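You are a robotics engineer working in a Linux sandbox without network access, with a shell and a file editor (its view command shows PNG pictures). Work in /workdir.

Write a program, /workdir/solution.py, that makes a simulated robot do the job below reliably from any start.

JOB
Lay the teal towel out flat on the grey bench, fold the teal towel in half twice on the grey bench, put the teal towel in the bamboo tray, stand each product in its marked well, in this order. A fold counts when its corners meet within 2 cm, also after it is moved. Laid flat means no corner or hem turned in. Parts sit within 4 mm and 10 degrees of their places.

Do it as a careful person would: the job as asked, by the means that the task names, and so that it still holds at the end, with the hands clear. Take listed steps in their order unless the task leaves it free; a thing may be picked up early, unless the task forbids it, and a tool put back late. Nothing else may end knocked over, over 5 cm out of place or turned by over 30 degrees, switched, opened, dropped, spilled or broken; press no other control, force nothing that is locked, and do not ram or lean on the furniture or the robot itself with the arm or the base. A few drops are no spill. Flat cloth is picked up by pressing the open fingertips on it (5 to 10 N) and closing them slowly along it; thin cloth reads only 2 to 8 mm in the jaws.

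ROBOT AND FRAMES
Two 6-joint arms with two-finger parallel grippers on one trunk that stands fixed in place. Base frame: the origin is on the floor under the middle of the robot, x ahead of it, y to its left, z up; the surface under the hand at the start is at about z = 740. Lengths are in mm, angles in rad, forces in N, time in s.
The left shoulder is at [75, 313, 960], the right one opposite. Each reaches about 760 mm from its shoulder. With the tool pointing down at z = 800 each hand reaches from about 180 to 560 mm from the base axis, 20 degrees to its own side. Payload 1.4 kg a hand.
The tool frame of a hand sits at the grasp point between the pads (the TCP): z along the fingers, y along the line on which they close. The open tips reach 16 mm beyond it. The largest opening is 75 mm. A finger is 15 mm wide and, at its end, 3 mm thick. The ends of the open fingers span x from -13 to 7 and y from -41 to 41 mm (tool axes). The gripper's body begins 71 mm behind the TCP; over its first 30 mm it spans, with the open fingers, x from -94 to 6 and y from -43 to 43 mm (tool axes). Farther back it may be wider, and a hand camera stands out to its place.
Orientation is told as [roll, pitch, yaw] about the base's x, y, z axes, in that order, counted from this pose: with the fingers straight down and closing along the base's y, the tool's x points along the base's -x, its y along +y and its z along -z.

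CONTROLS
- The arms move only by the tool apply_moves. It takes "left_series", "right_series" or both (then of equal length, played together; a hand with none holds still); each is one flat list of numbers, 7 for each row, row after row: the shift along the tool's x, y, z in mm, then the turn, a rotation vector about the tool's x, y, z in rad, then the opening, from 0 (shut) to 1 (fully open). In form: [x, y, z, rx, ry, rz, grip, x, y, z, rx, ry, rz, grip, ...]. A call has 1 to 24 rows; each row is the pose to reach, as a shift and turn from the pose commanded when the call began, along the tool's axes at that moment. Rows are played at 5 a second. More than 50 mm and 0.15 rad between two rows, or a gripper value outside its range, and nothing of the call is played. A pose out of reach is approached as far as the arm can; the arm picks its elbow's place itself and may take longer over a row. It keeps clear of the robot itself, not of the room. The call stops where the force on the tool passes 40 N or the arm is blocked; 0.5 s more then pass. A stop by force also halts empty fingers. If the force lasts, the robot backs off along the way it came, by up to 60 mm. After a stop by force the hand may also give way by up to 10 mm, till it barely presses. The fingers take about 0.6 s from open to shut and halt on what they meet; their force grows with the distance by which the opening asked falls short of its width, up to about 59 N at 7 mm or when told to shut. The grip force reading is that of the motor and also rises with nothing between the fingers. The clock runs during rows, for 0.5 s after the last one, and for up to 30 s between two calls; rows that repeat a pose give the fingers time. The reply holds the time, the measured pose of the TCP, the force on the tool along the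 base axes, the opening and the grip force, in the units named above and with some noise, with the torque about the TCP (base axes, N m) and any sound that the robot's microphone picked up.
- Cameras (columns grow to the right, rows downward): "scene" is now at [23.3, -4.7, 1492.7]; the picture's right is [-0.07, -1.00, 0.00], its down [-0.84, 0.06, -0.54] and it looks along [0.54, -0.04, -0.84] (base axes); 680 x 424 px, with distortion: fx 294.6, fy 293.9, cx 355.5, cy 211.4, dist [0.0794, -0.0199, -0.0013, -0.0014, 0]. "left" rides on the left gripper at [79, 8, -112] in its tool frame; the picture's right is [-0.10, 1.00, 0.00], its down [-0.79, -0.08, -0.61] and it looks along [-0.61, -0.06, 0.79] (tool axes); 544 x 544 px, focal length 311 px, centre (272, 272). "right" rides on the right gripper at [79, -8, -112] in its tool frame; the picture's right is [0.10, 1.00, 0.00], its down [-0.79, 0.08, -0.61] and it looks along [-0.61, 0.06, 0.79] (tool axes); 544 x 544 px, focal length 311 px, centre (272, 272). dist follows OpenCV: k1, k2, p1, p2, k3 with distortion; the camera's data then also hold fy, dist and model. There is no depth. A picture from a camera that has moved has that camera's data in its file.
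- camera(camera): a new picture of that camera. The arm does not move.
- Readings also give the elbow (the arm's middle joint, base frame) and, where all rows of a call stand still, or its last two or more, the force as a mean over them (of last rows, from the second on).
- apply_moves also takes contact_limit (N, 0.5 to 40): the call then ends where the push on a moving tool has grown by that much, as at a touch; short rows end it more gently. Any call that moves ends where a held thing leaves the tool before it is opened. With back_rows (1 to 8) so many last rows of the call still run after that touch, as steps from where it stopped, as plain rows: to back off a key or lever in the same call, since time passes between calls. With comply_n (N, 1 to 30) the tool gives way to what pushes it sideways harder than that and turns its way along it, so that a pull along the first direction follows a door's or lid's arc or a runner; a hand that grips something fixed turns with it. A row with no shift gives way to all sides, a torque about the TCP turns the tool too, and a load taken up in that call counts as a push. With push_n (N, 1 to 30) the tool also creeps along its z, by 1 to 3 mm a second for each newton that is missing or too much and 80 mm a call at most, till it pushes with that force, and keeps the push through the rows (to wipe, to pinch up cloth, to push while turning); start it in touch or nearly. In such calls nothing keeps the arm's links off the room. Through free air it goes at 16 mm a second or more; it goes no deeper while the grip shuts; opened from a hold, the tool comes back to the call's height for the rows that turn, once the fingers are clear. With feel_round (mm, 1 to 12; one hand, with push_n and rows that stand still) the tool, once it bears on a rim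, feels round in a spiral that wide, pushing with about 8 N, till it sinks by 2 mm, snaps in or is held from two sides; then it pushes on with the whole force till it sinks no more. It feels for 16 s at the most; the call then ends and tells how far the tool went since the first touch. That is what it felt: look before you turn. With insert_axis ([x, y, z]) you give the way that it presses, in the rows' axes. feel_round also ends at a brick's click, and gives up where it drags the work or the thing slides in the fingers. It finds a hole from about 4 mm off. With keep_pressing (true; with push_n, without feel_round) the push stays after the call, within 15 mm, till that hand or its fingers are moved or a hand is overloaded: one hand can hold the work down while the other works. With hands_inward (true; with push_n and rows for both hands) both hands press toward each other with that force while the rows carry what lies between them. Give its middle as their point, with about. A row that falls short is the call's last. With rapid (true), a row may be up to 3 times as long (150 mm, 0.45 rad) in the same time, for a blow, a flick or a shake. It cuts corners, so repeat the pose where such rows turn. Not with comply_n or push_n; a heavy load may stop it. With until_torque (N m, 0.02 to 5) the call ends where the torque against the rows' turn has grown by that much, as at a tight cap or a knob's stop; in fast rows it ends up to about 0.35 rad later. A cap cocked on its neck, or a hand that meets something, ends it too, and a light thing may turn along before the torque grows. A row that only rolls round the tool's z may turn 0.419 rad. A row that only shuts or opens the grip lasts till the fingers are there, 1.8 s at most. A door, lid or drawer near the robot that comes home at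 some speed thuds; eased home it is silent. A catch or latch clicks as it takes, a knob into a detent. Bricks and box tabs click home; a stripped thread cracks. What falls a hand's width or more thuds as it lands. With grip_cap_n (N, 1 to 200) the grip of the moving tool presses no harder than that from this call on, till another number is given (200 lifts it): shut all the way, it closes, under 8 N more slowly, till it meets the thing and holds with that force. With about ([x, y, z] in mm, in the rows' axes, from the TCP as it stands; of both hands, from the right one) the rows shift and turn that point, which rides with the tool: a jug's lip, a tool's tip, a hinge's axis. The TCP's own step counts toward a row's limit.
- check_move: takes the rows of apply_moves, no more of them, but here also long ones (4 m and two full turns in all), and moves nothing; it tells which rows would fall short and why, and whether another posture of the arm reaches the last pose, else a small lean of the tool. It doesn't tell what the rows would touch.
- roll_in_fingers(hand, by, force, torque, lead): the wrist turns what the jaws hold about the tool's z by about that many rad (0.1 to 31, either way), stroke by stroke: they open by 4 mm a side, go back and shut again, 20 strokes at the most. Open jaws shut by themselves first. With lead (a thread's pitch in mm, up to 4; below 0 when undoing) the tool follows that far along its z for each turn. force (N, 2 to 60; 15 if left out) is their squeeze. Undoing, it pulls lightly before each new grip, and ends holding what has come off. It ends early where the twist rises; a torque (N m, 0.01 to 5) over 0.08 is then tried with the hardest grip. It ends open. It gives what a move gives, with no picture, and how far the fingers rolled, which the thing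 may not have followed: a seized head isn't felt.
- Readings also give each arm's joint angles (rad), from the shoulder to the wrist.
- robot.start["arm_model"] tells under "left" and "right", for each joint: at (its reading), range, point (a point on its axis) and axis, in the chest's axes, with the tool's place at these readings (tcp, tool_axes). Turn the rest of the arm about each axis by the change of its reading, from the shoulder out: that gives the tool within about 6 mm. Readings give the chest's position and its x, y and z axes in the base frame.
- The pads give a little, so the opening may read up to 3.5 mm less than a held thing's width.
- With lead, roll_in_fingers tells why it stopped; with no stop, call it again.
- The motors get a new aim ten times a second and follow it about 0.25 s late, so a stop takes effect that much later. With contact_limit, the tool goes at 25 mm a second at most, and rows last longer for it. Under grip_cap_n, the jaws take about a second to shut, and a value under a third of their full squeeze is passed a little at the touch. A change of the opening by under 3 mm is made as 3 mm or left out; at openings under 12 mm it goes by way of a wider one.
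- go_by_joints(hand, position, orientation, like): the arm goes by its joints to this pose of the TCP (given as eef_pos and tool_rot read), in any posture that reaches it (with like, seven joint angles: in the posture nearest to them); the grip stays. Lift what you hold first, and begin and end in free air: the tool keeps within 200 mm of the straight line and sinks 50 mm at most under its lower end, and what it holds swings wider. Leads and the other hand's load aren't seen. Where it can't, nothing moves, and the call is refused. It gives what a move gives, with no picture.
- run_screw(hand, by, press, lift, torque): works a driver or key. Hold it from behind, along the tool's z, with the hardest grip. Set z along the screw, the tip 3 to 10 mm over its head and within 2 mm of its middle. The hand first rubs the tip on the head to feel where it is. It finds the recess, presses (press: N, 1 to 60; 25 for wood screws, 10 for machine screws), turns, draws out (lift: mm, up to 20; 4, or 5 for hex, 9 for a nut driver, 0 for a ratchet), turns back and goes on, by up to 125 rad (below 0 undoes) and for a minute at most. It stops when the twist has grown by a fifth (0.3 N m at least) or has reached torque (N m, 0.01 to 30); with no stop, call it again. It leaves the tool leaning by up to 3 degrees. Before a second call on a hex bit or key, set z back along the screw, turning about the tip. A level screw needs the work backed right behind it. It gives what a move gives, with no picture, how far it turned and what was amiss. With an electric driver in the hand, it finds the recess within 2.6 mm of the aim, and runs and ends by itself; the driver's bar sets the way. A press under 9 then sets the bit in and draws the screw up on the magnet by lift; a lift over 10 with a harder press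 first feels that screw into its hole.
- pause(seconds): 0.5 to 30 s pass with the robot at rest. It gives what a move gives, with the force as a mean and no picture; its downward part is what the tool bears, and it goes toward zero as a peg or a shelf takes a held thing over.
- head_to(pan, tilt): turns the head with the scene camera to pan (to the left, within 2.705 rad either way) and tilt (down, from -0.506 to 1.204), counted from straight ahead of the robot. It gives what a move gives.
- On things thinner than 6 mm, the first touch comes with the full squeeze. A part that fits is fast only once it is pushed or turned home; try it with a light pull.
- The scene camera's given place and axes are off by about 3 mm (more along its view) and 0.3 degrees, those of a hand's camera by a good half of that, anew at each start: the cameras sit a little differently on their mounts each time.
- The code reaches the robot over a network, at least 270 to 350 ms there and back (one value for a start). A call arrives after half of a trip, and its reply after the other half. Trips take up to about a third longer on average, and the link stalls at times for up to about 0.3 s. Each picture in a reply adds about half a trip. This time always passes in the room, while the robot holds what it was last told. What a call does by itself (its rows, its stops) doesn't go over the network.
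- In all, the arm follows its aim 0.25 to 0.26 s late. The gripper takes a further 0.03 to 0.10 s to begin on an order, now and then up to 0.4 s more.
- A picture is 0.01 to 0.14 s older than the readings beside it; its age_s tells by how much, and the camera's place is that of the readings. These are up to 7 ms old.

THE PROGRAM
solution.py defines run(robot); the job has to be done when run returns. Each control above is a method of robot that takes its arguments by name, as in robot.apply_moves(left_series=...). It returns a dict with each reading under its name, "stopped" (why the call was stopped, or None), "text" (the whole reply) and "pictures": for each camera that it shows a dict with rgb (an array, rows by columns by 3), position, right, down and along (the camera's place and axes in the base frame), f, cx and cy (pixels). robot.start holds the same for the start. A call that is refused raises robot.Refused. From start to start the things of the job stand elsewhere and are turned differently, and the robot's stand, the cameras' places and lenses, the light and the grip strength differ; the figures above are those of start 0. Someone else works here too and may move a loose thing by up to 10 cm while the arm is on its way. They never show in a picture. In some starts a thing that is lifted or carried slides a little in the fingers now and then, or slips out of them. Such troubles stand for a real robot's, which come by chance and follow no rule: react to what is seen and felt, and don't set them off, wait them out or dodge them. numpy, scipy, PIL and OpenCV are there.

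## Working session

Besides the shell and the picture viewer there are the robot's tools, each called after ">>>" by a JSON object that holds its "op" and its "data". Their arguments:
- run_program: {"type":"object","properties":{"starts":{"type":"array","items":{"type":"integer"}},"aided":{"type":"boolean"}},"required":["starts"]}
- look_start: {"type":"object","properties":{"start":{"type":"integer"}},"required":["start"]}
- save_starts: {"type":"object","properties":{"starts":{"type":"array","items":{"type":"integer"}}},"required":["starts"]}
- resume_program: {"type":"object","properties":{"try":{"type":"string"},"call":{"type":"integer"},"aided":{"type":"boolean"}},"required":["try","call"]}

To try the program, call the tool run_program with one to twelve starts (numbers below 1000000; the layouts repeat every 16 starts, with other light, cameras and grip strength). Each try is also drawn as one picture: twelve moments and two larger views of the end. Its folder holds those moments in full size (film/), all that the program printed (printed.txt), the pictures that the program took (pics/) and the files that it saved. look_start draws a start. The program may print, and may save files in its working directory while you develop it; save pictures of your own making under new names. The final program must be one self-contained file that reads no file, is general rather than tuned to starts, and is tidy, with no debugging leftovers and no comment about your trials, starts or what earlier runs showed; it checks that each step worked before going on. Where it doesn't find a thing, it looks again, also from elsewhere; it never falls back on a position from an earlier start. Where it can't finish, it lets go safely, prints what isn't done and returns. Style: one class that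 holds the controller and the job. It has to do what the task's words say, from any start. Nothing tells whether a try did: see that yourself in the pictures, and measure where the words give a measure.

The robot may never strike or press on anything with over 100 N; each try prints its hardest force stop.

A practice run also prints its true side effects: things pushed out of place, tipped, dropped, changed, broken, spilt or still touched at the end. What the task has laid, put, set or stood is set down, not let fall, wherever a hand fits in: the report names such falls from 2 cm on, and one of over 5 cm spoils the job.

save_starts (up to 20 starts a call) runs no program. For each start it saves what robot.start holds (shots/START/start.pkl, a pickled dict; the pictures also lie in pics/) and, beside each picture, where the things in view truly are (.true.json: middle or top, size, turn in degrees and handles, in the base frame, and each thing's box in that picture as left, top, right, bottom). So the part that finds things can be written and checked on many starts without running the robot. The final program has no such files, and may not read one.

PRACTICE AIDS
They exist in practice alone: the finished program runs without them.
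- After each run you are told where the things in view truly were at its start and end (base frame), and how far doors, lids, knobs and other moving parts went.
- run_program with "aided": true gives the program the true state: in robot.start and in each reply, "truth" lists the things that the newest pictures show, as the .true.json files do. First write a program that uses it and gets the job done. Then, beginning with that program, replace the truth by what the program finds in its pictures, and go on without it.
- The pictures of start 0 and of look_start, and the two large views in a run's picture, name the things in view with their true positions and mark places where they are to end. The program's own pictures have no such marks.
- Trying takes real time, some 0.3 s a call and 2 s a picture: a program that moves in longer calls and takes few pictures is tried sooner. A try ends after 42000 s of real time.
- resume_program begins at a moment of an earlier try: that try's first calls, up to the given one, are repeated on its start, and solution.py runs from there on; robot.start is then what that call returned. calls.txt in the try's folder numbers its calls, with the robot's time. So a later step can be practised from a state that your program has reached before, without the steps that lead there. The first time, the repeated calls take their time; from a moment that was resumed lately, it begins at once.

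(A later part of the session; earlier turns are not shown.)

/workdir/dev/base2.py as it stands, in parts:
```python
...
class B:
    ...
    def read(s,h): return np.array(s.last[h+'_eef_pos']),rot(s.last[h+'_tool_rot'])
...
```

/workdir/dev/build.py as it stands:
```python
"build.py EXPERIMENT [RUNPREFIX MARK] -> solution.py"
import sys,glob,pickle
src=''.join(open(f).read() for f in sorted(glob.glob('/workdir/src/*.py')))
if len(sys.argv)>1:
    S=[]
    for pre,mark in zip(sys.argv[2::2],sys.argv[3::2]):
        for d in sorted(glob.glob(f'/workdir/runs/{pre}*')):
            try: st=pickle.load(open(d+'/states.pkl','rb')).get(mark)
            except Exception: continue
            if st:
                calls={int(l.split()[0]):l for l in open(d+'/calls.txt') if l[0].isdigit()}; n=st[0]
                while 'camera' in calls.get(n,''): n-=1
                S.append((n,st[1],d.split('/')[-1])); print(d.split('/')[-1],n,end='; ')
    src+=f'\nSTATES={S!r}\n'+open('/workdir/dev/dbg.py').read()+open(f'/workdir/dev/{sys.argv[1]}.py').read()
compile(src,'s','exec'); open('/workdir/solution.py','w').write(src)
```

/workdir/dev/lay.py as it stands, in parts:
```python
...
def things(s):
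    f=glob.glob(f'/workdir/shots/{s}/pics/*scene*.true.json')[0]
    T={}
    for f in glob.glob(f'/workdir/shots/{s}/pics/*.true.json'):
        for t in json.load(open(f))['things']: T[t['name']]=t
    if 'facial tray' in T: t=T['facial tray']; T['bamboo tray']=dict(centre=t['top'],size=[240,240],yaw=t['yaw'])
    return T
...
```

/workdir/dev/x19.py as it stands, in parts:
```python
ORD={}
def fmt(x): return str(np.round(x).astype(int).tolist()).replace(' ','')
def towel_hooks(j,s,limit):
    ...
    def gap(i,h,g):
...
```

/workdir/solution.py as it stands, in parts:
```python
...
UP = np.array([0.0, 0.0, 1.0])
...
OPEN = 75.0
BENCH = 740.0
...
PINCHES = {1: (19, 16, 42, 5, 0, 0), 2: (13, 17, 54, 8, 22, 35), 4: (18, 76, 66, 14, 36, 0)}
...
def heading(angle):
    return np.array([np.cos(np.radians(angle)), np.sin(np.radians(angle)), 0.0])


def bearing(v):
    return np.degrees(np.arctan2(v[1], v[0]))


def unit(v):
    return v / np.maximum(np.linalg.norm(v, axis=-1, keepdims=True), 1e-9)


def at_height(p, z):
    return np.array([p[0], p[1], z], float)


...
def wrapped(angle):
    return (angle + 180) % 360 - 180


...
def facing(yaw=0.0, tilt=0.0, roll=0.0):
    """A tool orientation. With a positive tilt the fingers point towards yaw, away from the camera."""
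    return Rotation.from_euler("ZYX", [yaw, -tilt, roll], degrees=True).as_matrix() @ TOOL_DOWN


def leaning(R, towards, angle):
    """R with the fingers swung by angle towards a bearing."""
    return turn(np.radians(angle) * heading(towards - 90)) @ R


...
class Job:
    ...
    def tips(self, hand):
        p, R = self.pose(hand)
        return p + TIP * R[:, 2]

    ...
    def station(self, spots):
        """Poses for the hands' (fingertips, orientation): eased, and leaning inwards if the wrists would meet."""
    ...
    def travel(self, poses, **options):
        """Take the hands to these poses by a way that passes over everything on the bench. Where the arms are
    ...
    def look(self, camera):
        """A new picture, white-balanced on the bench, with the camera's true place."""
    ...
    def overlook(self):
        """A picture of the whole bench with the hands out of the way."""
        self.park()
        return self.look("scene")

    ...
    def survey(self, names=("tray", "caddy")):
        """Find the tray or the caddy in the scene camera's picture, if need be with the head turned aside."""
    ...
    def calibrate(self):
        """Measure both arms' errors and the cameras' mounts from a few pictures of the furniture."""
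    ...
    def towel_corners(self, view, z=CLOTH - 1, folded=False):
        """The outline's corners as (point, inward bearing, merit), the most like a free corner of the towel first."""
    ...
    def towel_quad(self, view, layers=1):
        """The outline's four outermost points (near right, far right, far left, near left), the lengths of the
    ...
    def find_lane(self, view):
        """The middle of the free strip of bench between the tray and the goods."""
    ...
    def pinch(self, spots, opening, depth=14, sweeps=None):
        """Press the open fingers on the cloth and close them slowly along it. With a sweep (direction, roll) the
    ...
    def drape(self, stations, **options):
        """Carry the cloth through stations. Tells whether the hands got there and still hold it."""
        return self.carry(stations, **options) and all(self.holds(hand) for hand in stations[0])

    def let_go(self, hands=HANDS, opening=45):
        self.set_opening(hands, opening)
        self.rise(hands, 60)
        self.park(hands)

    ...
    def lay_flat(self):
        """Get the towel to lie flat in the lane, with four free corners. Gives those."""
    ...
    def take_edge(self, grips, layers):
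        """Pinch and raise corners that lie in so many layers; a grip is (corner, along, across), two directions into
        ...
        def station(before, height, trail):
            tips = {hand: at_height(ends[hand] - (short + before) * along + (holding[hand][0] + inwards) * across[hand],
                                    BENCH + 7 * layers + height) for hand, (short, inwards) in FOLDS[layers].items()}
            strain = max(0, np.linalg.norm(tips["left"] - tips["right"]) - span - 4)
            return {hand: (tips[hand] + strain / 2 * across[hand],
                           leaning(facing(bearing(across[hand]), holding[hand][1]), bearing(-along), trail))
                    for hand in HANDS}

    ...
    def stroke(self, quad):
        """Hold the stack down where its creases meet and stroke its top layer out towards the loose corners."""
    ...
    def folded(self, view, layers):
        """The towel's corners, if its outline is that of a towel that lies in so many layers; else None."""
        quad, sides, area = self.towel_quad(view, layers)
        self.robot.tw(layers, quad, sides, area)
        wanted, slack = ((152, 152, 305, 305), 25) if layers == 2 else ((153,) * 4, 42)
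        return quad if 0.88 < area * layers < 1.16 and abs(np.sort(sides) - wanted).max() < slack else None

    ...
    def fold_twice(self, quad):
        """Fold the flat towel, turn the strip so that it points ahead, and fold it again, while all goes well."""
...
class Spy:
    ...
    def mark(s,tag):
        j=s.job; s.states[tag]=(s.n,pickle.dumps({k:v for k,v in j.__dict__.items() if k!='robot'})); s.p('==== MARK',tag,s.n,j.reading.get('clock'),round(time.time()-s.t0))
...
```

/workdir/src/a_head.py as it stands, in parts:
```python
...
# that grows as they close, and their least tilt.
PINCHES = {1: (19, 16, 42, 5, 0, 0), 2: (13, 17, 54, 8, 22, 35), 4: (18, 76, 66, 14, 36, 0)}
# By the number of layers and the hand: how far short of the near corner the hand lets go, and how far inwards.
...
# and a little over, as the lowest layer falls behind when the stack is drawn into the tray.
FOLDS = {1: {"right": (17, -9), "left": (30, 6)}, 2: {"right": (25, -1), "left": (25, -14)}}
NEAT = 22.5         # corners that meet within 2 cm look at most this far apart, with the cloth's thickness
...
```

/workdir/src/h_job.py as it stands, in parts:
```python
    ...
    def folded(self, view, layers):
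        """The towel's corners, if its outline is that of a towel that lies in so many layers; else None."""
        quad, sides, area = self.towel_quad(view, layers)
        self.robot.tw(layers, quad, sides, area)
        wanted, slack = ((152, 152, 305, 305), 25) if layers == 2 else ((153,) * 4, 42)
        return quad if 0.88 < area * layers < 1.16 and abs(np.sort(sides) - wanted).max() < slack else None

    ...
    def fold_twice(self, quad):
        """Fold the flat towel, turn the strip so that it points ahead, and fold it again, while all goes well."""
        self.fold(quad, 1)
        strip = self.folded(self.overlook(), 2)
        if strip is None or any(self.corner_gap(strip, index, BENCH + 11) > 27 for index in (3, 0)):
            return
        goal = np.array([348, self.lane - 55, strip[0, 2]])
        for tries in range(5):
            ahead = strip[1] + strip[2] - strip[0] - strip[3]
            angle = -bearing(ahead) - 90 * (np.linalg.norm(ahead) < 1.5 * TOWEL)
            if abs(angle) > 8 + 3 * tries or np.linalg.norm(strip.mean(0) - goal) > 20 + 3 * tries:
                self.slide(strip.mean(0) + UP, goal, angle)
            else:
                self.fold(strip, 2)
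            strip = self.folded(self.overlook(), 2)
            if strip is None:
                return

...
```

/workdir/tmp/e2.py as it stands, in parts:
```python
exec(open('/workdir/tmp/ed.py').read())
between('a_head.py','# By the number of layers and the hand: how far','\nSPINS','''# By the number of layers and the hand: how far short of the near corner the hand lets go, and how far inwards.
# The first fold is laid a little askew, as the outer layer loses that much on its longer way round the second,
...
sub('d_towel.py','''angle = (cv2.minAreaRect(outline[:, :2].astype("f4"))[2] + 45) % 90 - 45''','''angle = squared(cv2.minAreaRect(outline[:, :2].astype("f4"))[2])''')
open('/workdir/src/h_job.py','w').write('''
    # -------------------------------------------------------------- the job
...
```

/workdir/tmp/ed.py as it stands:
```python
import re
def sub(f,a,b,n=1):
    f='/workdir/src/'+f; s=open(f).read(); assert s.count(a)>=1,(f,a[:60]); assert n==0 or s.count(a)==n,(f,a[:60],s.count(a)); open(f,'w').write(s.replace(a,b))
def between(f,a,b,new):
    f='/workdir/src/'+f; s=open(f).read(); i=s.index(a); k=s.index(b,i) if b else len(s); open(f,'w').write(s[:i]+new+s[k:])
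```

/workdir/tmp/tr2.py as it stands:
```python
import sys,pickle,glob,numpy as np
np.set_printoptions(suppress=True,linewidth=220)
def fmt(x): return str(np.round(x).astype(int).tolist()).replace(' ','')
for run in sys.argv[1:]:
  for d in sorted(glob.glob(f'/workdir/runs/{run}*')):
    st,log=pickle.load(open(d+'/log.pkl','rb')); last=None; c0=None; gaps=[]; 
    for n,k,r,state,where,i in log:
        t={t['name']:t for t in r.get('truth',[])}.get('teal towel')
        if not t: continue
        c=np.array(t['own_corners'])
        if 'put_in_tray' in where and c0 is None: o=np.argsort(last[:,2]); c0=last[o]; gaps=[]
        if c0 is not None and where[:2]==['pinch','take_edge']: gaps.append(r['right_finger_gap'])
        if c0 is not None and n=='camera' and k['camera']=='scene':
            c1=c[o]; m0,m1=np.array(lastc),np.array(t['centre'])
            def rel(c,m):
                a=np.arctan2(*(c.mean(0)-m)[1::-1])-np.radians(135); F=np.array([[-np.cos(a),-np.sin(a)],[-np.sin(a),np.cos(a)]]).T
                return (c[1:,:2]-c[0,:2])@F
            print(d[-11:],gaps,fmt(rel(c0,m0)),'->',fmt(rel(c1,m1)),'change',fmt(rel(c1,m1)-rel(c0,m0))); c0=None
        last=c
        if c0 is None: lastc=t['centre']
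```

```bash
cd /workdir && cp -r src src_bak_67 && python3 - <<'E'
exec(open('/workdir/tmp/ed.py').read())
sub('a_head.py','FOLDS = {1: {"right": (17, -9), "left": (30, 6)}, 2: {"right": (25, -1), "left": (25, -14)}}','FOLDS = {1: {"right": (26, -10), "left": (31, 7)}, 2: {"right": (27, -1), "left": (27, -14)}}')
sub('a_head.py','2: (13, 17, 54, 8, 22, 35), 4: (18, 76, 66, 14, 36, 0)}','2: (13, 21, 54, 8, 22, 35), 4: (18, 76, 66, 14, 22, 0)}')
sub('h_job.py','goal = np.array([348, self.lane - 55, strip[0, 2]])','goal = np.array([356, self.lane - 55, strip[0, 2]])')
sub('h_job.py','((152, 152, 305, 305), 25)','((152, 152, 305, 305), 32)')
E
grep -n "goal\|348\|350" src_bak_64/*.py runs/063_start65/solution.py | grep -v "def lower\|error = goal\|rides" | head; sed -n '/^def main/,$p' runs/063_start65/solution.py; python3 tmp/tr2.py 062 063 2>&1 | cut -c1-170 | tail -26
```

```text
runs/063_start65/solution.py:1674:    c=at_height(q.mean(0),749); a=bearing(q[2]+q[3]-q[0]-q[1])-90; j.slide('right',(c,a+88),(np.array([348,j.lane-45,749.]),-10))
def main(j,s):
    s.p('cal',j.calibrate().round(2).tolist(),j.things); j.lane=j.find_lane(j.overlook()); s.p('lane',j.lane); s.mark('cal')
    over=j.overlook
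    def guard():
        if j.reading['clock']>640: raise RuntimeError('long')
        return over()
    j.lay_flat(); c=cycle(j,s); print(int(j.reading['clock']))
    if c: j.spread(c,True)
    j.overlook=guard; s.mark=lambda t:0
    j.lay_flat(); del j.overlook; cycle(j,s)
062_start16 [13.6] [[9,-3],[13,-1],[-7,2]] -> [[10,-4],[15,1],[-5,12]] change [[1,-1],[2,2],[2,11]]
062_start17 [8.6] [[8,-2],[10,2],[-11,9]] -> [[8,-23],[11,-18],[-11,-8]] change [[0,-21],[1,-21],[1,-17]]
062_start18 [9.8] [[1,-1],[2,-3],[-21,14]] -> [[1,-1],[2,0],[-25,20]] change [[0,0],[0,3],[-4,6]]
062_start20 [8.6] [[8,-3],[8,-4],[-13,7]] -> [[7,-6],[8,-5],[-14,8]] change [[-1,-4],[0,-1],[0,0]]
062_start21 [11.3] [[5,3],[10,3],[-3,8]] -> [[6,1],[11,2],[-8,10]] change [[1,-2],[1,-1],[-5,3]]
062_start22 [9.7] [[8,1],[6,5],[-5,8]] -> [[6,-7],[5,-3],[-9,1]] change [[-2,-9],[0,-9],[-4,-6]]
062_start25 [11.0] [[7,-3],[1,1],[-187,-123]] -> [[2,-10],[-3,-3],[-177,-130]] change [[-5,-7],[-4,-4],[10,-8]]
062_start27 [9.0] [[4,2],[10,-3],[-2,2]] -> [[4,-9],[13,-13],[-1,-8]] change [[1,-11],[3,-10],[1,-10]]
062_start29 [9.3] [[4,-7],[4,-1],[-17,11]] -> [[6,-19],[8,-16],[-13,2]] change [[1,-11],[4,-15],[4,-9]]
062_start30 [14.1] [[6,1],[12,-4],[-2,2]] -> [[6,0],[13,-1],[-5,7]] change [[0,-1],[1,2],[-3,5]]
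062_start31 [8.5] [[10,8],[-72,-99],[-22,11]] -> [[11,2],[-73,-100],[-36,1]] change [[0,-5],[-1,0],[-14,-10]]
063_start65 [15.6] [[11,-2],[-1,-3],[-7,-8]] -> [[11,-1],[2,0],[-5,-1]] change [[0,0],[3,2],[2,7]]
063_start65 [10.8] [[10,-2],[16,-10],[9,-16]] -> [[12,-3],[20,-10],[9,-13]] change [[2,-1],[3,1],[0,3]]
063_start66 [8.3] [[6,-13],[-10,6],[-19,9]] -> [[8,-32],[-3,-17],[-14,-13]] change [[2,-19],[7,-23],[6,-23]]
063_start66 [13.6] [[3,-1],[4,-7],[-14,-7]] -> [[10,-11],[10,-10],[-12,-4]] change [[7,-10],[6,-3],[1,3]]
063_start67 [8.7] [[11,-7],[2,0],[-3,-3]] -> [[15,-20],[6,-13],[-1,-13]] change [[3,-14],[4,-13],[2,-10]]
063_start68 [8.8] [[7,-8],[-6,-2],[-9,-2]] -> [[11,-25],[1,-22],[-6,-20]] change [[4,-17],[7,-20],[2,-18]]
063_start70 [8.8] [[9,-3],[8,-9],[-8,0]] -> [[13,-22],[16,-27],[-2,-17]] change [[4,-19],[8,-17],[6,-17]]
063_start70 [12.6] [[-32,2],[-25,0],[-26,12]] -> [[-49,34],[-28,-1],[-22,8]] change [[-17,32],[-3,-1],[3,-4]]
063_start72 [13.6] [[13,-3],[2,-8],[-1,-13]] -> [[13,-4],[7,-9],[-1,-11]] change [[0,0],[5,-1],[0,2]]
063_start74 [8.8] [[3,-6],[-1,-3],[-8,1]] -> [[7,-22],[5,-18],[-7,-12]] change [[4,-16],[6,-15],[1,-12]]
063_start76 [8.3] [[9,-2],[15,-12],[6,-14]] -> [[11,-13],[19,-19],[5,-17]] change [[2,-12],[3,-8],[-1,-2]]
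063_start77 [8.9] [[7,-9],[-3,3],[-12,1]] -> [[12,-17],[6,-13],[-4,-11]] change [[5,-9],[9,-16],[8,-13]]
063_start79 [9.0] [[6,3],[6,2],[-5,1]] -> [[11,-12],[13,-11],[-1,-5]] change [[6,-14],[7,-13],[5,-7]]
```

```bash
cd /workdir && cat > dev/x20.py <<'E'
exec(open('/workdir/dev/x19.py').read().split('def main')[0]) if 0 else None
E
python3 - <<'E'
h=open('/workdir/dev/x19.py').read().split('def main')[0]
open('/workdir/dev/x20.py','w').write(h+'''
def offs(s,q):
    c=np.array(s.truth['teal towel']['own_corners']); A,B,C,D=c[ORD['o']]; yaw=bearing(q[1]+q[2]-q[0]-q[3]); F=np.array([-heading(yaw),heading(yaw+90)]).T
    return np.array([B-A,C-A,D-A])@F,np.linalg.norm(c[:,None,:2]-c[:,:2],axis=-1).max()
def hang(j,s,G,way,length,R0,tilt):
    "way: unit vector from the grip into the cloth"
    def st(share,z,t): return {'right':(at_height(G+share*length*way,BENCH+z),leaning(R0,bearing(-way),t*tilt))}
    k=length/192
    j.drape([st(0,25,0),st(.1,55*k,.3),st(.35,125*k,.6),st(.7,190*k,1),st(1,length+45,1),st(1.2,length+35,1)],step=18,rest=3); j.look('scene')
    j.drape([st(.85,182*k,1),st(.45,120*k,.7),st(.1,55*k,.3),st(-.05,25,0),st(-.1,7,0)],step=14)
    j.let_go(['right'],65)
def straddle(j,s,q,index,inset):
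    corner=at_height(q[index],BENCH+8); inward=bearing(q.mean(0)-corner); R=facing(inward if abs(wrapped(inward))<90 else inward-180)
    j.travel(j.station({'right':(corner+inset*heading(inward)+70*UP,R)}),opening=OPEN)
    near=[c for c in j.towel_corners(j.look('right'),corner[2],True) if np.linalg.norm(c[0]-corner)<25 and abs(wrapped(c[1]-inward))<30]
    if near: corner=near[0][0]
    G=at_height(corner+inset*heading(inward),BENCH)
    j.pinch({'right':(G,R)},OPEN,8); g=j.gap('right'); j.look('right')
    hang(j,s,G,heading(inward),222-inset,R,35); return g
def crease(j,s,q,par):
    PINCHES[4]=par; along,across=unit(q[3]-q[0]),unit(q[1]-q[0])
    if not j.take_edge({'right':(q[0],along,across)},4): j.let_go(['right']); return 0
    g=j.gap('right'); hang(j,s,j.tips('right'),at_height(along,0),118,leaning(facing(bearing(across)),bearing(along),20),20); return g
def main(j,s):
    towel_hooks(j,s,420)
    j.calibrate(); j.lane=j.find_lane(j.survey(['tray'])); j.fold_twice(j.lay_flat())
    q=j.folded(j.overlook(),4); o,d=offs(s,q); print('f2',fmt(o),int(d),end='|')
    if d>45: return
    j.stroke(q); s.mark('f2')
    trials=[('apex',lambda q:straddle(j,s,q,1,27)),('low',lambda q:crease(j,s,q,(18,76,66,14,8,0))),('free',lambda q:straddle(j,s,q,3,30))]
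    if int(j.things['caddy'][0]*100)%2: trials[:2]=trials[1::-1]
    name=None
    for nxt in trials+[None]:
        q=j.towel_quad(j.overlook(),4)[0]; o2,d=offs(s,q)
        print(*((name,g,fmt(o2-o)) if name else ('st',fmt(o2))),int(d),end='|'); o=o2
        if d>60 or not nxt: break
        name=nxt[0]; s.mark(name); g=nxt[1](q)
''')
E
python3 dev/build.py x20 && python3 -c "
import ast;ast.parse(open('/workdir/solution.py').read());print('ok')"
```

```text
ok
```

>>> {"op": "run_program", "data": {"starts": [112,113,114,115,116,117,118,119,120,123,124,125], "aided": true}}

```text
start 112: the program ran to its end; ended at 408 s after 158 calls; force stops 0; side effects: none; picture: runs/068_start112/film.png
truly, at the start (base frame, mm): teal towel middle [404.0, 1.0, 758.0], its own corners [[280.0, -23.0, 743.0], [403.0, -98.0, 743.0], [526.0, -28.0, 743.0], [370.0, 110.0, 743.0]], 35% lying open; grey bench top [600.0, -55.0, 740.0], turned -90.0 degrees; facial tray top [399.0, -414.0, 745.0], turned -112.0 degrees; facial caddy middle [657.0, 210.0, 750.0], turned 38.0 degrees; small cleanser bottle middle [473.0, 266.0, 792.0], turned -85.0 degrees; small toner bottle middle [478.0, 198.0, 788.0], turned -85.0 degrees; small serum bottle middle [467.0, 334.0, 781.0], turned -85.0 degrees; small mask jar middle [410.0, 193.0, 769.0], turned -85.0 degrees; small cream jar middle [399.0, 328.0, 768.0], turned -85.0 degrees; small eye gel vial middle [405.0, 261.0, 776.0], turned -85.0 degrees; goods board middle [439.0, 263.0, 744.0], turned -85.0 degrees; bamboo tray middle [399.0, -414.0, 751.0], turned -112.0 degrees
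truly, at the end (base frame, mm): teal towel middle [324.0, -95.0, 758.0], its own corners [[255.0, -13.0, 754.0], [249.0, -24.0, 755.0], [237.0, -36.0, 756.0], [250.0, -34.0, 768.0]], 25% lying open; grey bench top [600.0, -55.0, 740.0], turned -90.0 degrees; facial tray top [399.0, -414.0, 745.0], turned -112.0 degrees; facial caddy middle [657.0, 210.0, 750.0], turned 38.0 degrees; small cleanser bottle middle [473.0, 266.0, 792.0], turned -85.0 degrees; small toner bottle middle [478.0, 198.0, 788.0], turned -85.0 degrees; small serum bottle middle [467.0, 334.0, 781.0], turned -85.0 degrees; small mask jar middle [410.0, 193.0, 769.0], turned -85.0 degrees; small cream jar middle [399.0, 328.0, 768.0], turned -85.0 degrees; small eye gel vial middle [405.0, 261.0, 776.0], turned -85.0 degrees; bamboo tray middle [399.0, -414.0, 751.0], turned -112.0 degrees; goods board middle [439.0, 263.0, 744.0], turned -85.0 degrees
33 79 95 100 f1 [[3,2],[-9,8]] m14 m4|f2 [[4,5],[7,1],[-9,0]] 16|st [[5,4],[10,0],[-3,3]] 13|apex 8.8 [[-8,-3],[-7,-10],[-16,-6]] 22|low 17.4 [[-1,2],[5,-1],[7,-4]] 19|free 10.8 [[9,-14],[8,-14],[15,-14]] 29|

start 113: the program ran to its end; ended at 310 s after 111 calls; force stops 0; side effects: none; picture: runs/068_start113/film.png
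truly, at the start (base frame, mm): teal towel middle [404.0, 1.0, 758.0], its own corners [[280.0, -23.0, 743.0], [403.0, -98.0, 743.0], [526.0, -28.0, 743.0], [370.0, 110.0, 743.0]], 35% lying open; grey bench top [600.0, -55.0, 740.0], turned -90.0 degrees; facial tray top [405.0, -368.0, 745.0], turned -71.0 degrees; facial caddy middle [634.0, 233.0, 750.0], turned 106.0 degrees; small cleanser bottle middle [462.0, 247.0, 792.0], turned -90.0 degrees; small toner bottle middle [463.0, 179.0, 788.0], turned -90.0 degrees; small serum bottle middle [461.0, 315.0, 781.0], turned -90.0 degrees; small mask jar middle [395.0, 178.0, 769.0], turned -90.0 degrees; small cream jar middle [393.0, 314.0, 768.0], turned -90.0 degrees; small eye gel vial middle [394.0, 246.0, 776.0], turned -90.0 degrees; goods board middle [428.0, 247.0, 744.0], turned -90.0 degrees; bamboo tray middle [405.0, -368.0, 751.0], turned -71.0 degrees
truly, at the end (base frame, mm): teal towel middle [341.0, -69.0, 749.0], its own corners [[232.0, -269.0, 756.0], [466.0, -54.0, 748.0], [275.0, 105.0, 743.0], [494.0, -111.0, 743.0]], 52% lying open; grey bench top [600.0, -55.0, 740.0], turned -90.0 degrees; facial tray top [405.0, -368.0, 745.0], turned -71.0 degrees; facial caddy middle [634.0, 233.0, 750.0], turned 106.0 degrees; small cleanser bottle middle [462.0, 247.0, 792.0], turned -90.0 degrees; small toner bottle middle [463.0, 179.0, 788.0], turned -90.0 degrees; small serum bottle middle [461.0, 315.0, 781.0], turned -90.0 degrees; small mask jar middle [395.0, 178.0, 769.0], turned -90.0 degrees; small cream jar middle [393.0, 314.0, 768.0], turned -90.0 degrees; small eye gel vial middle [394.0, 246.0, 776.0], turned -90.0 degrees; bamboo tray middle [405.0, -368.0, 751.0], turned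 -71.0 degrees; goods board middle [428.0, 247.0, 744.0], turned -90.0 degrees
33 32 42 44 49 EXC RuntimeError('long')

start 114: the program ran to its end; ended at 381 s after 145 calls; force stops 0; side effects: none; picture: runs/068_start114/film.png
truly, at the start (base frame, mm): teal towel middle [404.0, 1.0, 758.0], its own corners [[280.0, -23.0, 743.0], [403.0, -98.0, 743.0], [526.0, -28.0, 743.0], [370.0, 110.0, 743.0]], 35% lying open; grey bench top [600.0, -55.0, 740.0], turned -90.0 degrees; facial tray top [350.0, -352.0, 745.0], turned -75.0 degrees; facial caddy middle [654.0, 155.0, 750.0], turned 75.0 degrees; small cleanser bottle middle [466.0, 233.0, 792.0], turned -92.0 degrees; small toner bottle middle [464.0, 165.0, 788.0], turned -92.0 degrees; small serum bottle middle [467.0, 301.0, 781.0], turned -92.0 degrees; small mask jar middle [396.0, 167.0, 769.0], turned -92.0 degrees; small cream jar middle [399.0, 303.0, 768.0], turned -92.0 degrees; small eye gel vial middle [398.0, 235.0, 776.0], turned -92.0 degrees; goods board middle [432.0, 234.0, 744.0], turned -92.0 degrees; bamboo tray middle [350.0, -352.0, 751.0], turned -75.0 degrees
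truly, at the end (base frame, mm): teal towel middle [341.0, -68.0, 756.0], its own corners [[273.0, 18.0, 746.0], [262.0, 2.0, 748.0], [259.0, -3.0, 753.0], [285.0, 1.0, 765.0]], 25% lying open; grey bench top [600.0, -55.0, 740.0], turned -90.0 degrees; facial tray top [350.0, -352.0, 745.0], turned -75.0 degrees; facial caddy middle [654.0, 155.0, 750.0], turned 75.0 degrees; small cleanser bottle middle [466.0, 233.0, 792.0], turned -92.0 degrees; small toner bottle middle [464.0, 165.0, 788.0], turned -92.0 degrees; small serum bottle middle [467.0, 301.0, 781.0], turned -92.0 degrees; small mask jar middle [396.0, 167.0, 769.0], turned -92.0 degrees; small cream jar middle [399.0, 303.0, 768.0], turned -92.0 degrees; small eye gel vial middle [398.0, 235.0, 776.0], turned -92.0 degrees; bamboo tray middle [350.0, -352.0, 751.0], turned -75.0 degrees; goods board middle [432.0, 234.0, 744.0], turned -92.0 degrees
33 95 99 f1 [[6,-3],[-13,11]] m17 m9|f2 [[5,-1],[3,-3],[-15,-8]] 20|st [[6,-2],[6,-2],[-10,3]] 16|apex 9.9 [[3,-1],[1,-10],[-2,-8]] 21|low 10.2 [[5,-17],[7,-15],[-1,-9]] 30|free 7.8 [[-5,2],[-3,4],[-2,0]] 26|

start 115: the program ran to its end; ended at 193 s after 81 calls; force stops 0; side effects: none; picture: runs/068_start115/film.png
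truly, at the start (base frame, mm): teal towel middle [404.0, 1.0, 758.0], its own corners [[280.0, -23.0, 743.0], [403.0, -98.0, 743.0], [526.0, -28.0, 743.0], [370.0, 110.0, 743.0]], 35% lying open; grey bench top [600.0, -55.0, 740.0], turned -90.0 degrees; facial tray top [434.0, -433.0, 745.0], turned -121.0 degrees; facial caddy middle [641.0, 126.0, 750.0], turned -130.0 degrees; small cleanser bottle middle [475.0, 276.0, 792.0], turned -84.0 degrees; small toner bottle middle [482.0, 208.0, 788.0], turned -84.0 degrees; small serum bottle middle [467.0, 343.0, 781.0], turned -84.0 degrees; small mask jar middle [415.0, 201.0, 769.0], turned -84.0 degrees; small cream jar middle [399.0, 336.0, 768.0], turned -84.0 degrees; small eye gel vial middle [407.0, 268.0, 776.0], turned -84.0 degrees; goods board middle [441.0, 272.0, 744.0], turned -84.0 degrees; bamboo tray middle [434.0, -433.0, 751.0], turned -121.0 degrees
truly, at the end (base frame, mm): teal towel middle [357.0, -153.0, 747.0], its own corners [[210.0, -87.0, 746.0], [201.0, -95.0, 761.0], [512.0, -91.0, 754.0], [524.0, -100.0, 745.0]], 48% lying open; grey bench top [600.0, -55.0, 740.0], turned -90.0 degrees; facial tray top [434.0, -433.0, 745.0], turned -121.0 degrees; facial caddy middle [641.0, 126.0, 750.0], turned -130.0 degrees; small cleanser bottle middle [475.0, 276.0, 792.0], turned -84.0 degrees; small toner bottle middle [482.0, 208.0, 788.0], turned -84.0 degrees; small serum bottle middle [467.0, 343.0, 781.0], turned -84.0 degrees; small mask jar middle [415.0, 201.0, 769.0], turned -84.0 degrees; small cream jar middle [399.0, 336.0, 768.0], turned -84.0 degrees; small eye gel vial middle [407.0, 268.0, 776.0], turned -84.0 degrees; bamboo tray middle [434.0, -433.0, 751.0],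 turned -121.0 degrees; goods board middle [441.0, 272.0, 744.0], turned -84.0 degrees
33 95 98 f1 [[10,-6],[-14,6]] m18 m12|EXC TypeError("'NoneType' object is not subscriptable")

start 116: the program ran to its end; ended at 409 s after 176 calls; force stops 0; side effects: none; picture: runs/068_start116/film.png
truly, at the start (base frame, mm): teal towel middle [404.0, 1.0, 758.0], its own corners [[280.0, -23.0, 743.0], [403.0, -98.0, 743.0], [526.0, -28.0, 743.0], [370.0, 110.0, 743.0]], 35% lying open; grey bench top [600.0, -55.0, 740.0], turned -90.0 degrees; facial tray top [365.0, -434.0, 745.0], turned -77.0 degrees; facial caddy middle [647.0, 181.0, 750.0], turned 169.0 degrees; small cleanser bottle middle [468.0, 219.0, 792.0], turned -97.0 degrees; small toner bottle middle [460.0, 152.0, 788.0], turned -97.0 degrees; small serum bottle middle [477.0, 287.0, 781.0], turned -97.0 degrees; small mask jar middle [392.0, 160.0, 769.0], turned -97.0 degrees; small cream jar middle [409.0, 295.0, 768.0], turned -97.0 degrees; small eye gel vial middle [401.0, 228.0, 776.0], turned -97.0 degrees; goods board middle [435.0, 224.0, 744.0], turned -97.0 degrees; bamboo tray middle [365.0, -434.0, 751.0], turned -77.0 degrees
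truly, at the end (base frame, mm): teal towel middle [317.0, -129.0, 756.0], its own corners [[258.0, -46.0, 752.0], [232.0, -67.0, 745.0], [228.0, -62.0, 754.0], [247.0, -60.0, 769.0]], 26% lying open; grey bench top [600.0, -55.0, 740.0], turned -90.0 degrees; facial tray top [365.0, -434.0, 745.0], turned -77.0 degrees; facial caddy middle [647.0, 181.0, 750.0], turned 169.0 degrees; small cleanser bottle middle [468.0, 219.0, 792.0], turned -97.0 degrees; small toner bottle middle [460.0, 152.0, 788.0], turned -97.0 degrees; small serum bottle middle [477.0, 287.0, 781.0], turned -97.0 degrees; small mask jar middle [392.0, 160.0, 769.0], turned -97.0 degrees; small cream jar middle [409.0, 295.0, 768.0], turned -97.0 degrees; small eye gel vial middle [401.0, 228.0, 776.0], turned -97.0 degrees; bamboo tray middle [365.0, -434.0, 751.0], turned -77.0 degrees; goods board middle [435.0, 224.0, 744.0], turned -97.0 degrees
33 92 96 96 95 99 f1 [[5,0],[-11,9]] m14 m4|f2 [[6,3],[10,0],[-6,-2]] 16|st [[6,3],[11,2],[-1,6]] 12|apex 8.7 [[4,-5],[0,-1],[-15,9]] 31|low 20.7 [[1,-2],[-1,-1],[4,-12]] 24|free 10.8 [[14,-18],[19,-19],[22,-18]] 34|

start 117: the program ran to its end; ended at 351 s after 145 calls; force stops 0; side effects: none; picture: runs/068_start117/film.png
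truly, at the start (base frame, mm): teal towel middle [404.0, 1.0, 758.0], its own corners [[280.0, -23.0, 743.0], [403.0, -98.0, 743.0], [526.0, -28.0, 743.0], [370.0, 110.0, 743.0]], 35% lying open; grey bench top [600.0, -55.0, 740.0], turned -90.0 degrees; facial tray top [400.0, -438.0, 745.0], turned -100.0 degrees; facial caddy middle [677.0, 196.0, 750.0], turned 147.0 degrees; small cleanser bottle middle [485.0, 214.0, 792.0], turned -98.0 degrees; small toner bottle middle [476.0, 147.0, 788.0], turned -98.0 degrees; small serum bottle middle [495.0, 282.0, 781.0], turned -98.0 degrees; small mask jar middle [408.0, 157.0, 769.0], turned -98.0 degrees; small cream jar middle [427.0, 291.0, 768.0], turned -98.0 degrees; small eye gel vial middle [418.0, 224.0, 776.0], turned -98.0 degrees; goods board middle [452.0, 219.0, 744.0], turned -98.0 degrees
truly, at the end (base frame, mm): teal towel middle [327.0, -97.0, 757.0], its own corners [[250.0, -45.0, 743.0], [230.0, -46.0, 743.0], [230.0, -45.0, 755.0], [256.0, -32.0, 751.0]], 26% lying open; grey bench top [600.0, -55.0, 740.0], turned -90.0 degrees; facial tray top [400.0, -438.0, 745.0], turned -100.0 degrees; facial caddy middle [677.0, 196.0, 750.0], turned 147.0 degrees; small cleanser bottle middle [485.0, 214.0, 792.0], turned -98.0 degrees; small toner bottle middle [476.0, 147.0, 788.0], turned -98.0 degrees; small serum bottle middle [495.0, 282.0, 781.0], turned -98.0 degrees; small mask jar middle [408.0, 157.0, 769.0], turned -98.0 degrees; small cream jar middle [427.0, 291.0, 768.0], turned -98.0 degrees; small eye gel vial middle [418.0, 224.0, 776.0], turned -98.0 degrees; bamboo tray middle [400.0, -438.0, 751.0], turned -100.0 degrees; goods board middle [452.0, 219.0, 744.0], turned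 -98.0 degrees
33 94 97 f1 [[7,3],[-10,6]] m13 m5|f2 [[7,3],[6,12],[-5,4]] 14|st [[6,3],[7,12],[-5,11]] 14|low 10.6 [[5,-8],[5,0],[-4,4]] 29|apex 8.9 [[14,-2],[11,-15],[10,-9]] 28|free 13.5 [[-5,10],[-3,6],[-8,5]] 29|

start 118: the program ran to its end; ended at 188 s after 90 calls; force stops 0; side effects: none; picture: runs/068_start118/film.png
truly, at the start (base frame, mm): teal towel middle [404.0, 1.0, 758.0], its own corners [[280.0, -23.0, 743.0], [403.0, -98.0, 743.0], [526.0, -28.0, 743.0], [370.0, 110.0, 743.0]], 35% lying open; grey bench top [600.0, -55.0, 740.0], turned -90.0 degrees; facial tray top [407.0, -380.0, 745.0], turned -73.0 degrees; facial caddy middle [656.0, 152.0, 750.0], turned 155.0 degrees; small cleanser bottle middle [472.0, 240.0, 792.0], turned -99.0 degrees; small toner bottle middle [461.0, 173.0, 788.0], turned -99.0 degrees; small serum bottle middle [482.0, 307.0, 781.0], turned -99.0 degrees; small mask jar middle [394.0, 183.0, 769.0], turned -99.0 degrees; small cream jar middle [415.0, 318.0, 768.0], turned -99.0 degrees; small eye gel vial middle [405.0, 250.0, 776.0], turned -99.0 degrees; bamboo tray middle [407.0, -380.0, 751.0], turned -73.0 degrees; goods board middle [438.0, 245.0, 744.0], turned -99.0 degrees
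truly, at the end (base frame, mm): teal towel middle [363.0, -44.0, 747.0], its own corners [[278.0, -191.0, 747.0], [299.0, -201.0, 764.0], [294.0, 105.0, 755.0], [297.0, 122.0, 745.0]], 53% lying open; grey bench top [600.0, -55.0, 740.0], turned -90.0 degrees; facial tray top [407.0, -380.0, 745.0], turned -73.0 degrees; facial caddy middle [656.0, 152.0, 750.0], turned 155.0 degrees; small cleanser bottle middle [472.0, 240.0, 792.0], turned -99.0 degrees; small toner bottle middle [461.0, 173.0, 788.0], turned -99.0 degrees; small serum bottle middle [482.0, 307.0, 781.0], turned -99.0 degrees; small mask jar middle [394.0, 183.0, 769.0], turned -99.0 degrees; small cream jar middle [415.0, 318.0, 768.0], turned -99.0 degrees; small eye gel vial middle [405.0, 250.0, 776.0], turned -99.0 degrees; bamboo tray middle [407.0, -380.0, 751.0], turned -73.0 degrees; goods board middle [438.0, 245.0, 744.0], turned -99.0 degrees
33 94 98 f1 [[10,-21],[-17,3]] m18 m37|EXC TypeError("'NoneType' object is not subscriptable")

start 119: the program ran to its end; ended at 357 s after 152 calls; force stops 0; side effects: none; picture: runs/068_start119/film.png
truly, at the start (base frame, mm): teal towel middle [404.0, 1.0, 758.0], its own corners [[280.0, -23.0, 743.0], [403.0, -98.0, 743.0], [526.0, -28.0, 743.0], [370.0, 110.0, 743.0]], 35% lying open; grey bench top [600.0, -55.0, 740.0], turned -90.0 degrees; facial tray top [343.0, -437.0, 745.0], turned -107.0 degrees; facial caddy middle [676.0, 226.0, 750.0], turned -130.0 degrees; small cleanser bottle middle [477.0, 212.0, 792.0], turned -97.0 degrees; small toner bottle middle [470.0, 144.0, 788.0], turned -97.0 degrees; small serum bottle middle [494.0, 355.0, 773.0], turned -131.0 degrees; small mask jar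 middle [402.0, 152.0, 769.0], turned -97.0 degrees; small cream jar middle [418.0, 287.0, 768.0], turned -97.0 degrees; small eye gel vial middle [410.0, 219.0, 776.0], turned -97.0 degrees; goods board middle [444.0, 216.0, 744.0], turned -97.0 degrees; bamboo tray middle [343.0, -437.0, 751.0], turned -107.0 degrees
truly, at the end (base frame, mm): teal towel middle [333.0, -114.0, 757.0], its own corners [[277.0, -24.0, 767.0], [266.0, -50.0, 749.0], [242.0, -62.0, 743.0], [277.0, -41.0, 769.0]], 25% lying open; grey bench top [600.0, -55.0, 740.0], turned -90.0 degrees; facial tray top [343.0, -437.0, 745.0], turned -107.0 degrees; facial caddy middle [676.0, 226.0, 750.0], turned -130.0 degrees; small cleanser bottle middle [477.0, 212.0, 792.0], turned -97.0 degrees; small toner bottle middle [470.0, 144.0, 788.0], turned -97.0 degrees; small serum bottle middle [494.0, 355.0, 773.0], turned -131.0 degrees; small mask jar middle [402.0, 152.0, 769.0], turned -97.0 degrees; small cream jar middle [418.0, 287.0, 768.0], turned -97.0 degrees; small eye gel vial middle [410.0, 220.0, 776.0], turned -97.0 degrees; bamboo tray middle [343.0, -437.0, 751.0], turned -107.0 degrees; goods board middle [444.0, 216.0, 744.0], turned -97.0 degrees
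33 90 98 f1 [[2,2],[-5,3]] m9 m4|f2 [[3,5],[16,-4],[4,-2]] 16|st [[3,3],[19,-1],[12,5]] 19|apex 8.8 [[20,-8],[23,-18],[11,-12]] 46|low 8.0 [[-5,-33],[-9,-24],[-24,-17]] 54|free 8.6 [[-5,12],[3,6],[1,7]] 51|

start 120: the program ran to its end; ended at 388 s after 145 calls; force stops 0; side effects: none; picture: runs/068_start120/film.png
truly, at the start (base frame, mm): teal towel middle [404.0, 1.0, 758.0], its own corners [[280.0, -23.0, 743.0], [403.0, -98.0, 743.0], [526.0, -28.0, 743.0], [370.0, 110.0, 743.0]], 35% lying open; grey bench top [600.0, -55.0, 740.0], turned -90.0 degrees; facial tray top [355.0, -404.0, 745.0], turned -66.0 degrees; facial caddy middle [671.0, 267.0, 750.0], turned -168.0 degrees; small cleanser bottle middle [465.0, 250.0, 792.0], turned -95.0 degrees; small toner bottle middle [459.0, 182.0, 788.0], turned -95.0 degrees; small serum bottle middle [471.0, 318.0, 781.0], turned -95.0 degrees; small mask jar middle [391.0, 188.0, 769.0], turned -95.0 degrees; small cream jar middle [403.0, 324.0, 768.0], turned -95.0 degrees; small eye gel vial middle [397.0, 256.0, 776.0], turned -95.0 degrees; goods board middle [431.0, 253.0, 744.0], turned -95.0 degrees; bamboo tray middle [355.0, -404.0, 751.0], turned -66.0 degrees
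truly, at the end (base frame, mm): teal towel middle [339.0, -125.0, 758.0], its own corners [[445.0, -60.0, 746.0], [326.0, -22.0, 743.0], [245.0, -43.0, 744.0], [271.0, -40.0, 756.0]], 30% lying open; grey bench top [600.0, -55.0, 740.0], turned -90.0 degrees; facial tray top [355.0, -404.0, 745.0], turned -66.0 degrees; facial caddy middle [671.0, 267.0, 750.0], turned -168.0 degrees; small cleanser bottle middle [465.0, 250.0, 792.0], turned -95.0 degrees; small toner bottle middle [459.0, 182.0, 788.0], turned -95.0 degrees; small serum bottle middle [471.0, 318.0, 781.0], turned -95.0 degrees; small mask jar middle [391.0, 188.0, 769.0], turned -95.0 degrees; small cream jar middle [403.0, 324.0, 768.0], turned -95.0 degrees; small eye gel vial middle [397.0, 256.0, 776.0], turned -95.0 degrees; bamboo tray middle [355.0, -404.0, 751.0], turned -66.0 degrees; goods board middle [431.0, 253.0, 744.0], turned -95.0 degrees
33 94 99 f1 [[11,7],[-11,9]] m16 m4|f2 [[9,8],[13,4],[-8,-2]] 21|st [[9,7],[15,2],[-4,9]] 20|low 9.7 [[-3,-6],[0,-10],[-14,-1]] 36|apex 13.1 [[26,-34],[20,-34],[28,-38]] 54|free 6.7 [[80,-22],[121,-84],[128,-76]] 200|

start 123: the program ran to its end; ended at 170 s after 74 calls; force stops 0; side effects: none; picture: runs/068_start123/film.png
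truly, at the start (base frame, mm): teal towel middle [404.0, 1.0, 758.0], its own corners [[280.0, -23.0, 743.0], [403.0, -98.0, 743.0], [526.0, -28.0, 743.0], [370.0, 110.0, 743.0]], 35% lying open; grey bench top [600.0, -55.0, 740.0], turned -90.0 degrees; facial tray top [324.0, -349.0, 745.0], turned -85.0 degrees; facial caddy middle [637.0, 149.0, 750.0], turned 8.0 degrees; small cleanser bottle middle [469.0, 241.0, 792.0], turned -84.0 degrees; small toner bottle middle [476.0, 174.0, 788.0], turned -84.0 degrees; small serum bottle middle [453.0, 383.0, 752.0], turned -172.0 degrees; small mask jar middle [408.0, 167.0, 769.0], turned -84.0 degrees; small cream jar middle [394.0, 302.0, 768.0], turned -84.0 degrees; small eye gel vial middle [401.0, 234.0, 776.0], turned -84.0 degrees; bamboo tray middle [324.0, -349.0, 751.0], turned -85.0 degrees; goods board middle [435.0, 238.0, 744.0], turned -84.0 degrees
truly, at the end (base frame, mm): teal towel middle [363.0, -136.0, 748.0], its own corners [[212.0, -86.0, 745.0], [202.0, -85.0, 758.0], [504.0, -64.0, 762.0], [521.0, -66.0, 743.0]], 47% lying open; grey bench top [600.0, -55.0, 740.0], turned -90.0 degrees; facial tray top [324.0, -349.0, 745.0], turned -85.0 degrees; facial caddy middle [636.0, 150.0, 750.0], turned 8.0 degrees; small cleanser bottle middle [469.0, 241.0, 792.0], turned -84.0 degrees; small toner bottle middle [476.0, 174.0, 788.0], turned -84.0 degrees; small serum bottle middle [453.0, 383.0, 752.0], turned -172.0 degrees; small mask jar middle [408.0, 167.0, 769.0], turned -84.0 degrees; small cream jar middle [394.0, 302.0, 768.0], turned -84.0 degrees; small eye gel vial middle [401.0, 234.0, 776.0], turned -84.0 degrees; bamboo tray middle [324.0, -349.0, 751.0], turned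 -85.0 degrees; goods board middle [435.0, 238.0, 744.0], turned -84.0 degrees
33 95 f1 [[10,3],[-18,-1]] m19 m6|EXC TypeError("'NoneType' object is not subscriptable")

start 124: the program ran to its end; ended at 206 s after 95 calls; force stops 0; side effects: none; picture: runs/068_start124/film.png
truly, at the start (base frame, mm): teal towel middle [404.0, -49.0, 758.0], its own corners [[280.0, -73.0, 743.0], [403.0, -148.0, 743.0], [526.0, -78.0, 743.0], [370.0, 60.0, 743.0]], 35% lying open; grey bench top [600.0, -105.0, 740.0], turned -90.0 degrees; facial tray top [448.0, -420.0, 745.0], turned -120.0 degrees; facial caddy middle [647.0, 178.0, 750.0], turned 140.0 degrees; small cleanser bottle middle [469.0, 192.0, 792.0], turned -101.0 degrees; small toner bottle middle [456.0, 125.0, 788.0], turned -101.0 degrees; small serum bottle middle [482.0, 258.0, 781.0], turned -101.0 degrees; small mask jar middle [390.0, 137.0, 769.0], turned -101.0 degrees; small cream jar middle [415.0, 271.0, 768.0], turned -101.0 degrees; small eye gel vial middle [402.0, 204.0, 776.0], turned -101.0 degrees; goods board middle [436.0, 198.0, 744.0], turned -101.0 degrees; bamboo tray middle [448.0, -420.0, 751.0], turned -120.0 degrees
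truly, at the end (base frame, mm): teal towel middle [351.0, -168.0, 754.0], its own corners [[277.0, -80.0, 745.0], [269.0, -93.0, 760.0], [288.0, -91.0, 756.0], [411.0, -199.0, 780.0]], 27% lying open; grey bench top [600.0, -105.0, 740.0], turned -90.0 degrees; facial tray top [448.0, -420.0, 745.0], turned -120.0 degrees; facial caddy middle [647.0, 178.0, 750.0], turned 140.0 degrees; small cleanser bottle middle [469.0, 192.0, 792.0], turned -101.0 degrees; small toner bottle middle [456.0, 125.0, 788.0], turned -101.0 degrees; small serum bottle middle [482.0, 258.0, 781.0], turned -101.0 degrees; small mask jar middle [390.0, 137.0, 769.0], turned -101.0 degrees; small cream jar middle [415.0, 271.0, 768.0], turned -101.0 degrees; small eye gel vial middle [402.0, 204.0, 776.0], turned -101.0 degrees; bamboo tray middle [448.0, -420.0, 751.0], turned -120.0 degrees; goods board middle [436.0, 198.0, 744.0], turned -101.0 degrees
34 92 98 f1 [[4,-18],[-18,4]] m21 m26|f2 [[7,-14],[-12,-10],[-146,-104]] 179|

start 125: the program ran to its end; ended at 258 s after 111 calls; force stops 0; side effects: none; picture: runs/068_start125/film.png
truly, at the start (base frame, mm): teal towel middle [404.0, 101.0, 758.0], its own corners [[280.0, 77.0, 743.0], [403.0, 2.0, 743.0], [526.0, 72.0, 743.0], [370.0, 210.0, 743.0]], 35% lying open; grey bench top [600.0, 45.0, 740.0], turned -90.0 degrees; facial tray top [360.0, -261.0, 745.0], turned -110.0 degrees; facial caddy middle [668.0, 263.0, 750.0], turned 71.0 degrees; small cleanser bottle middle [466.0, 339.0, 792.0], turned -94.0 degrees; small toner bottle middle [461.0, 271.0, 788.0], turned -94.0 degrees; small serum bottle middle [471.0, 407.0, 781.0], turned -94.0 degrees; small mask jar middle [393.0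, 276.0, 769.0], turned -94.0 degrees; small cream jar middle [373.0, 459.0, 764.0], turned 179.0 degrees; small eye gel vial middle [398.0, 344.0, 776.0], turned -94.0 degrees; bamboo tray middle [360.0, -261.0, 751.0], turned -110.0 degrees; goods board middle [432.0, 341.0, 744.0], turned -94.0 degrees
truly, at the end (base frame, mm): teal towel middle [367.0, -5.0, 757.0], its own corners [[272.0, 44.0, 745.0], [282.0, 51.0, 752.0], [263.0, 31.0, 748.0], [326.0, 87.0, 747.0]], 27% lying open; grey bench top [600.0, 45.0, 740.0], turned -90.0 degrees; facial tray top [360.0, -261.0, 745.0], turned -110.0 degrees; facial caddy middle [668.0, 263.0, 750.0], turned 71.0 degrees; small cleanser bottle middle [466.0, 339.0, 792.0], turned -94.0 degrees; small toner bottle middle [461.0, 271.0, 788.0], turned -94.0 degrees; small serum bottle middle [471.0, 407.0, 781.0], turned -94.0 degrees; small mask jar middle [393.0, 276.0, 769.0], turned -94.0 degrees; small cream jar middle [373.0, 459.0, 764.0], turned 179.0 degrees; small eye gel vial middle [398.0, 344.0, 776.0], turned -94.0 degrees; goods board middle [432.0, 341.0, 744.0], turned -94.0 degrees; bamboo tray middle [360.0, -261.0, 751.0], turned -110.0 degrees
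34 96 f1 [[3,3],[-4,-7]] m12 m3|f2 [[2,2],[24,-4],[2,-3]] 24|st [[2,2],[26,-5],[8,-1]] 26|apex 10.7 [[-13,3],[-15,-7],[-67,37]] 84|
```

```bash
cd /workdir; for s in 115 123; do grep -n "TW\|>>" runs/068_start$s/out.txt | cut -c1-200 | tail -8; tail -12 runs/068_start$s/out.txt | head -5 | cut -c1-200; done; cat tmp/seq4.py
```

```text
100:TW 2 [[282.0, -271.0, 748.0], [424.0, -279.0, 748.0], [447.0, 35.0, 748.0], [291.0, 47.0, 748.0]] [142. 315. 156. 318.] 0.502 [[276.0, -257.0, 746.0], [281.0, -267.0, 762.0], [291.0, 40.0, 755.0],
115:TW 2 [[250.0, -276.0, 748.0], [523.0, -247.0, 748.0], [515.0, -95.0, 748.0], [218.0, -128.0, 748.0]] [274. 152. 299. 151.] 0.458 [[222.0, -122.0, 746.0], [214.0, -130.0, 762.0], [514.0, -86.0, 755
124:TW 2 [[225.0, -243.0, 748.0], [491.0, -251.0, 748.0], [510.0, -100.0, 748.0], [204.0, -94.0, 748.0]] [266. 152. 307. 150.] 0.46 [[210.0, -87.0, 746.0], [201.0, -95.0, 761.0], [512.0, -91.0, 754.0]
127:TW 4 [[225.0, -242.0, 752.0], [488.0, -249.0, 752.0], [509.0, -101.0, 752.0], [201.0, -95.0, 752.0]] [264. 149. 308. 149.] 0.454 [[210.0, -87.0, 746.0], [201.0, -95.0, 761.0], [512.0, -91.0, 754.0
Traceback (most recent call last):
  File "solution.py", line 1774, in run
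    try: main(j,spy)
         ~~~~^^^^^^^
  File "solution.py", line 1833, in main
14:     >> ["right hand out of reach, approached as far as the arm can: row 13 (row 13: the arm would meet the robot's body; short by 1.0 mm and 0.157 rad)"]
36:     >> ['stopped in row 3 (left hand): the held thing left the tool; the commanded pose is now the measured one']
94:TW 2 [[255.0, -224.0, 748.0], [409.0, -241.0, 748.0], [463.0, 58.0, 748.0], [309.0, 88.0, 748.0]] [155. 304. 156. 317.] 0.488 [[256.0, -213.0, 743.0], [251.0, -222.0, 757.0], [308.0, 74.0, 764.0], 
109:TW 2 [[244.0, -233.0, 748.0], [506.0, -218.0, 748.0], [515.0, -69.0, 748.0], [206.0, -86.0, 748.0]] [263. 149. 309. 152.] 0.46 [[212.0, -86.0, 745.0], [202.0, -85.0, 758.0], [504.0, -64.0, 762.0],
112:TW 4 [[242.0, -232.0, 752.0], [504.0, -217.0, 752.0], [512.0, -69.0, 752.0], [205.0, -86.0, 752.0]] [262. 149. 307. 150.] 0.456 [[212.0, -86.0, 745.0], [202.0, -85.0, 758.0], [504.0, -64.0, 762.0]
Traceback (most recent call last):
  File "solution.py", line 1774, in run
    try: main(j,spy)
         ~~~~^^^^^^^
  File "solution.py", line 1833, in main
import sys
exec(open('/workdir/dev/grid.py').read().split("if __name__")[0])
ims=[]
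for d,a,b in [x.split(':') for x in sys.argv[1].split(',')]:
  j,V=views('/workdir/runs/'+d,('scene',),lambda i,w:('lay_flat' in w or 'spread' in w) and int(a)<=i<=int(b))
  for v in V:
    t=v['truth'].get('teal towel'); im,_=level(v,box=(160,700,-380,200))
    cv2.putText(im,f"{d.split('start')[1]} #{v['n']} {v['where'][1][:6]} {t and t['lies_open']}",(4,30),0,1.1,(0,0,0),2); ims.append(im)
sheet(ims,int(sys.argv[2]),S=int(sys.argv[3]))
```

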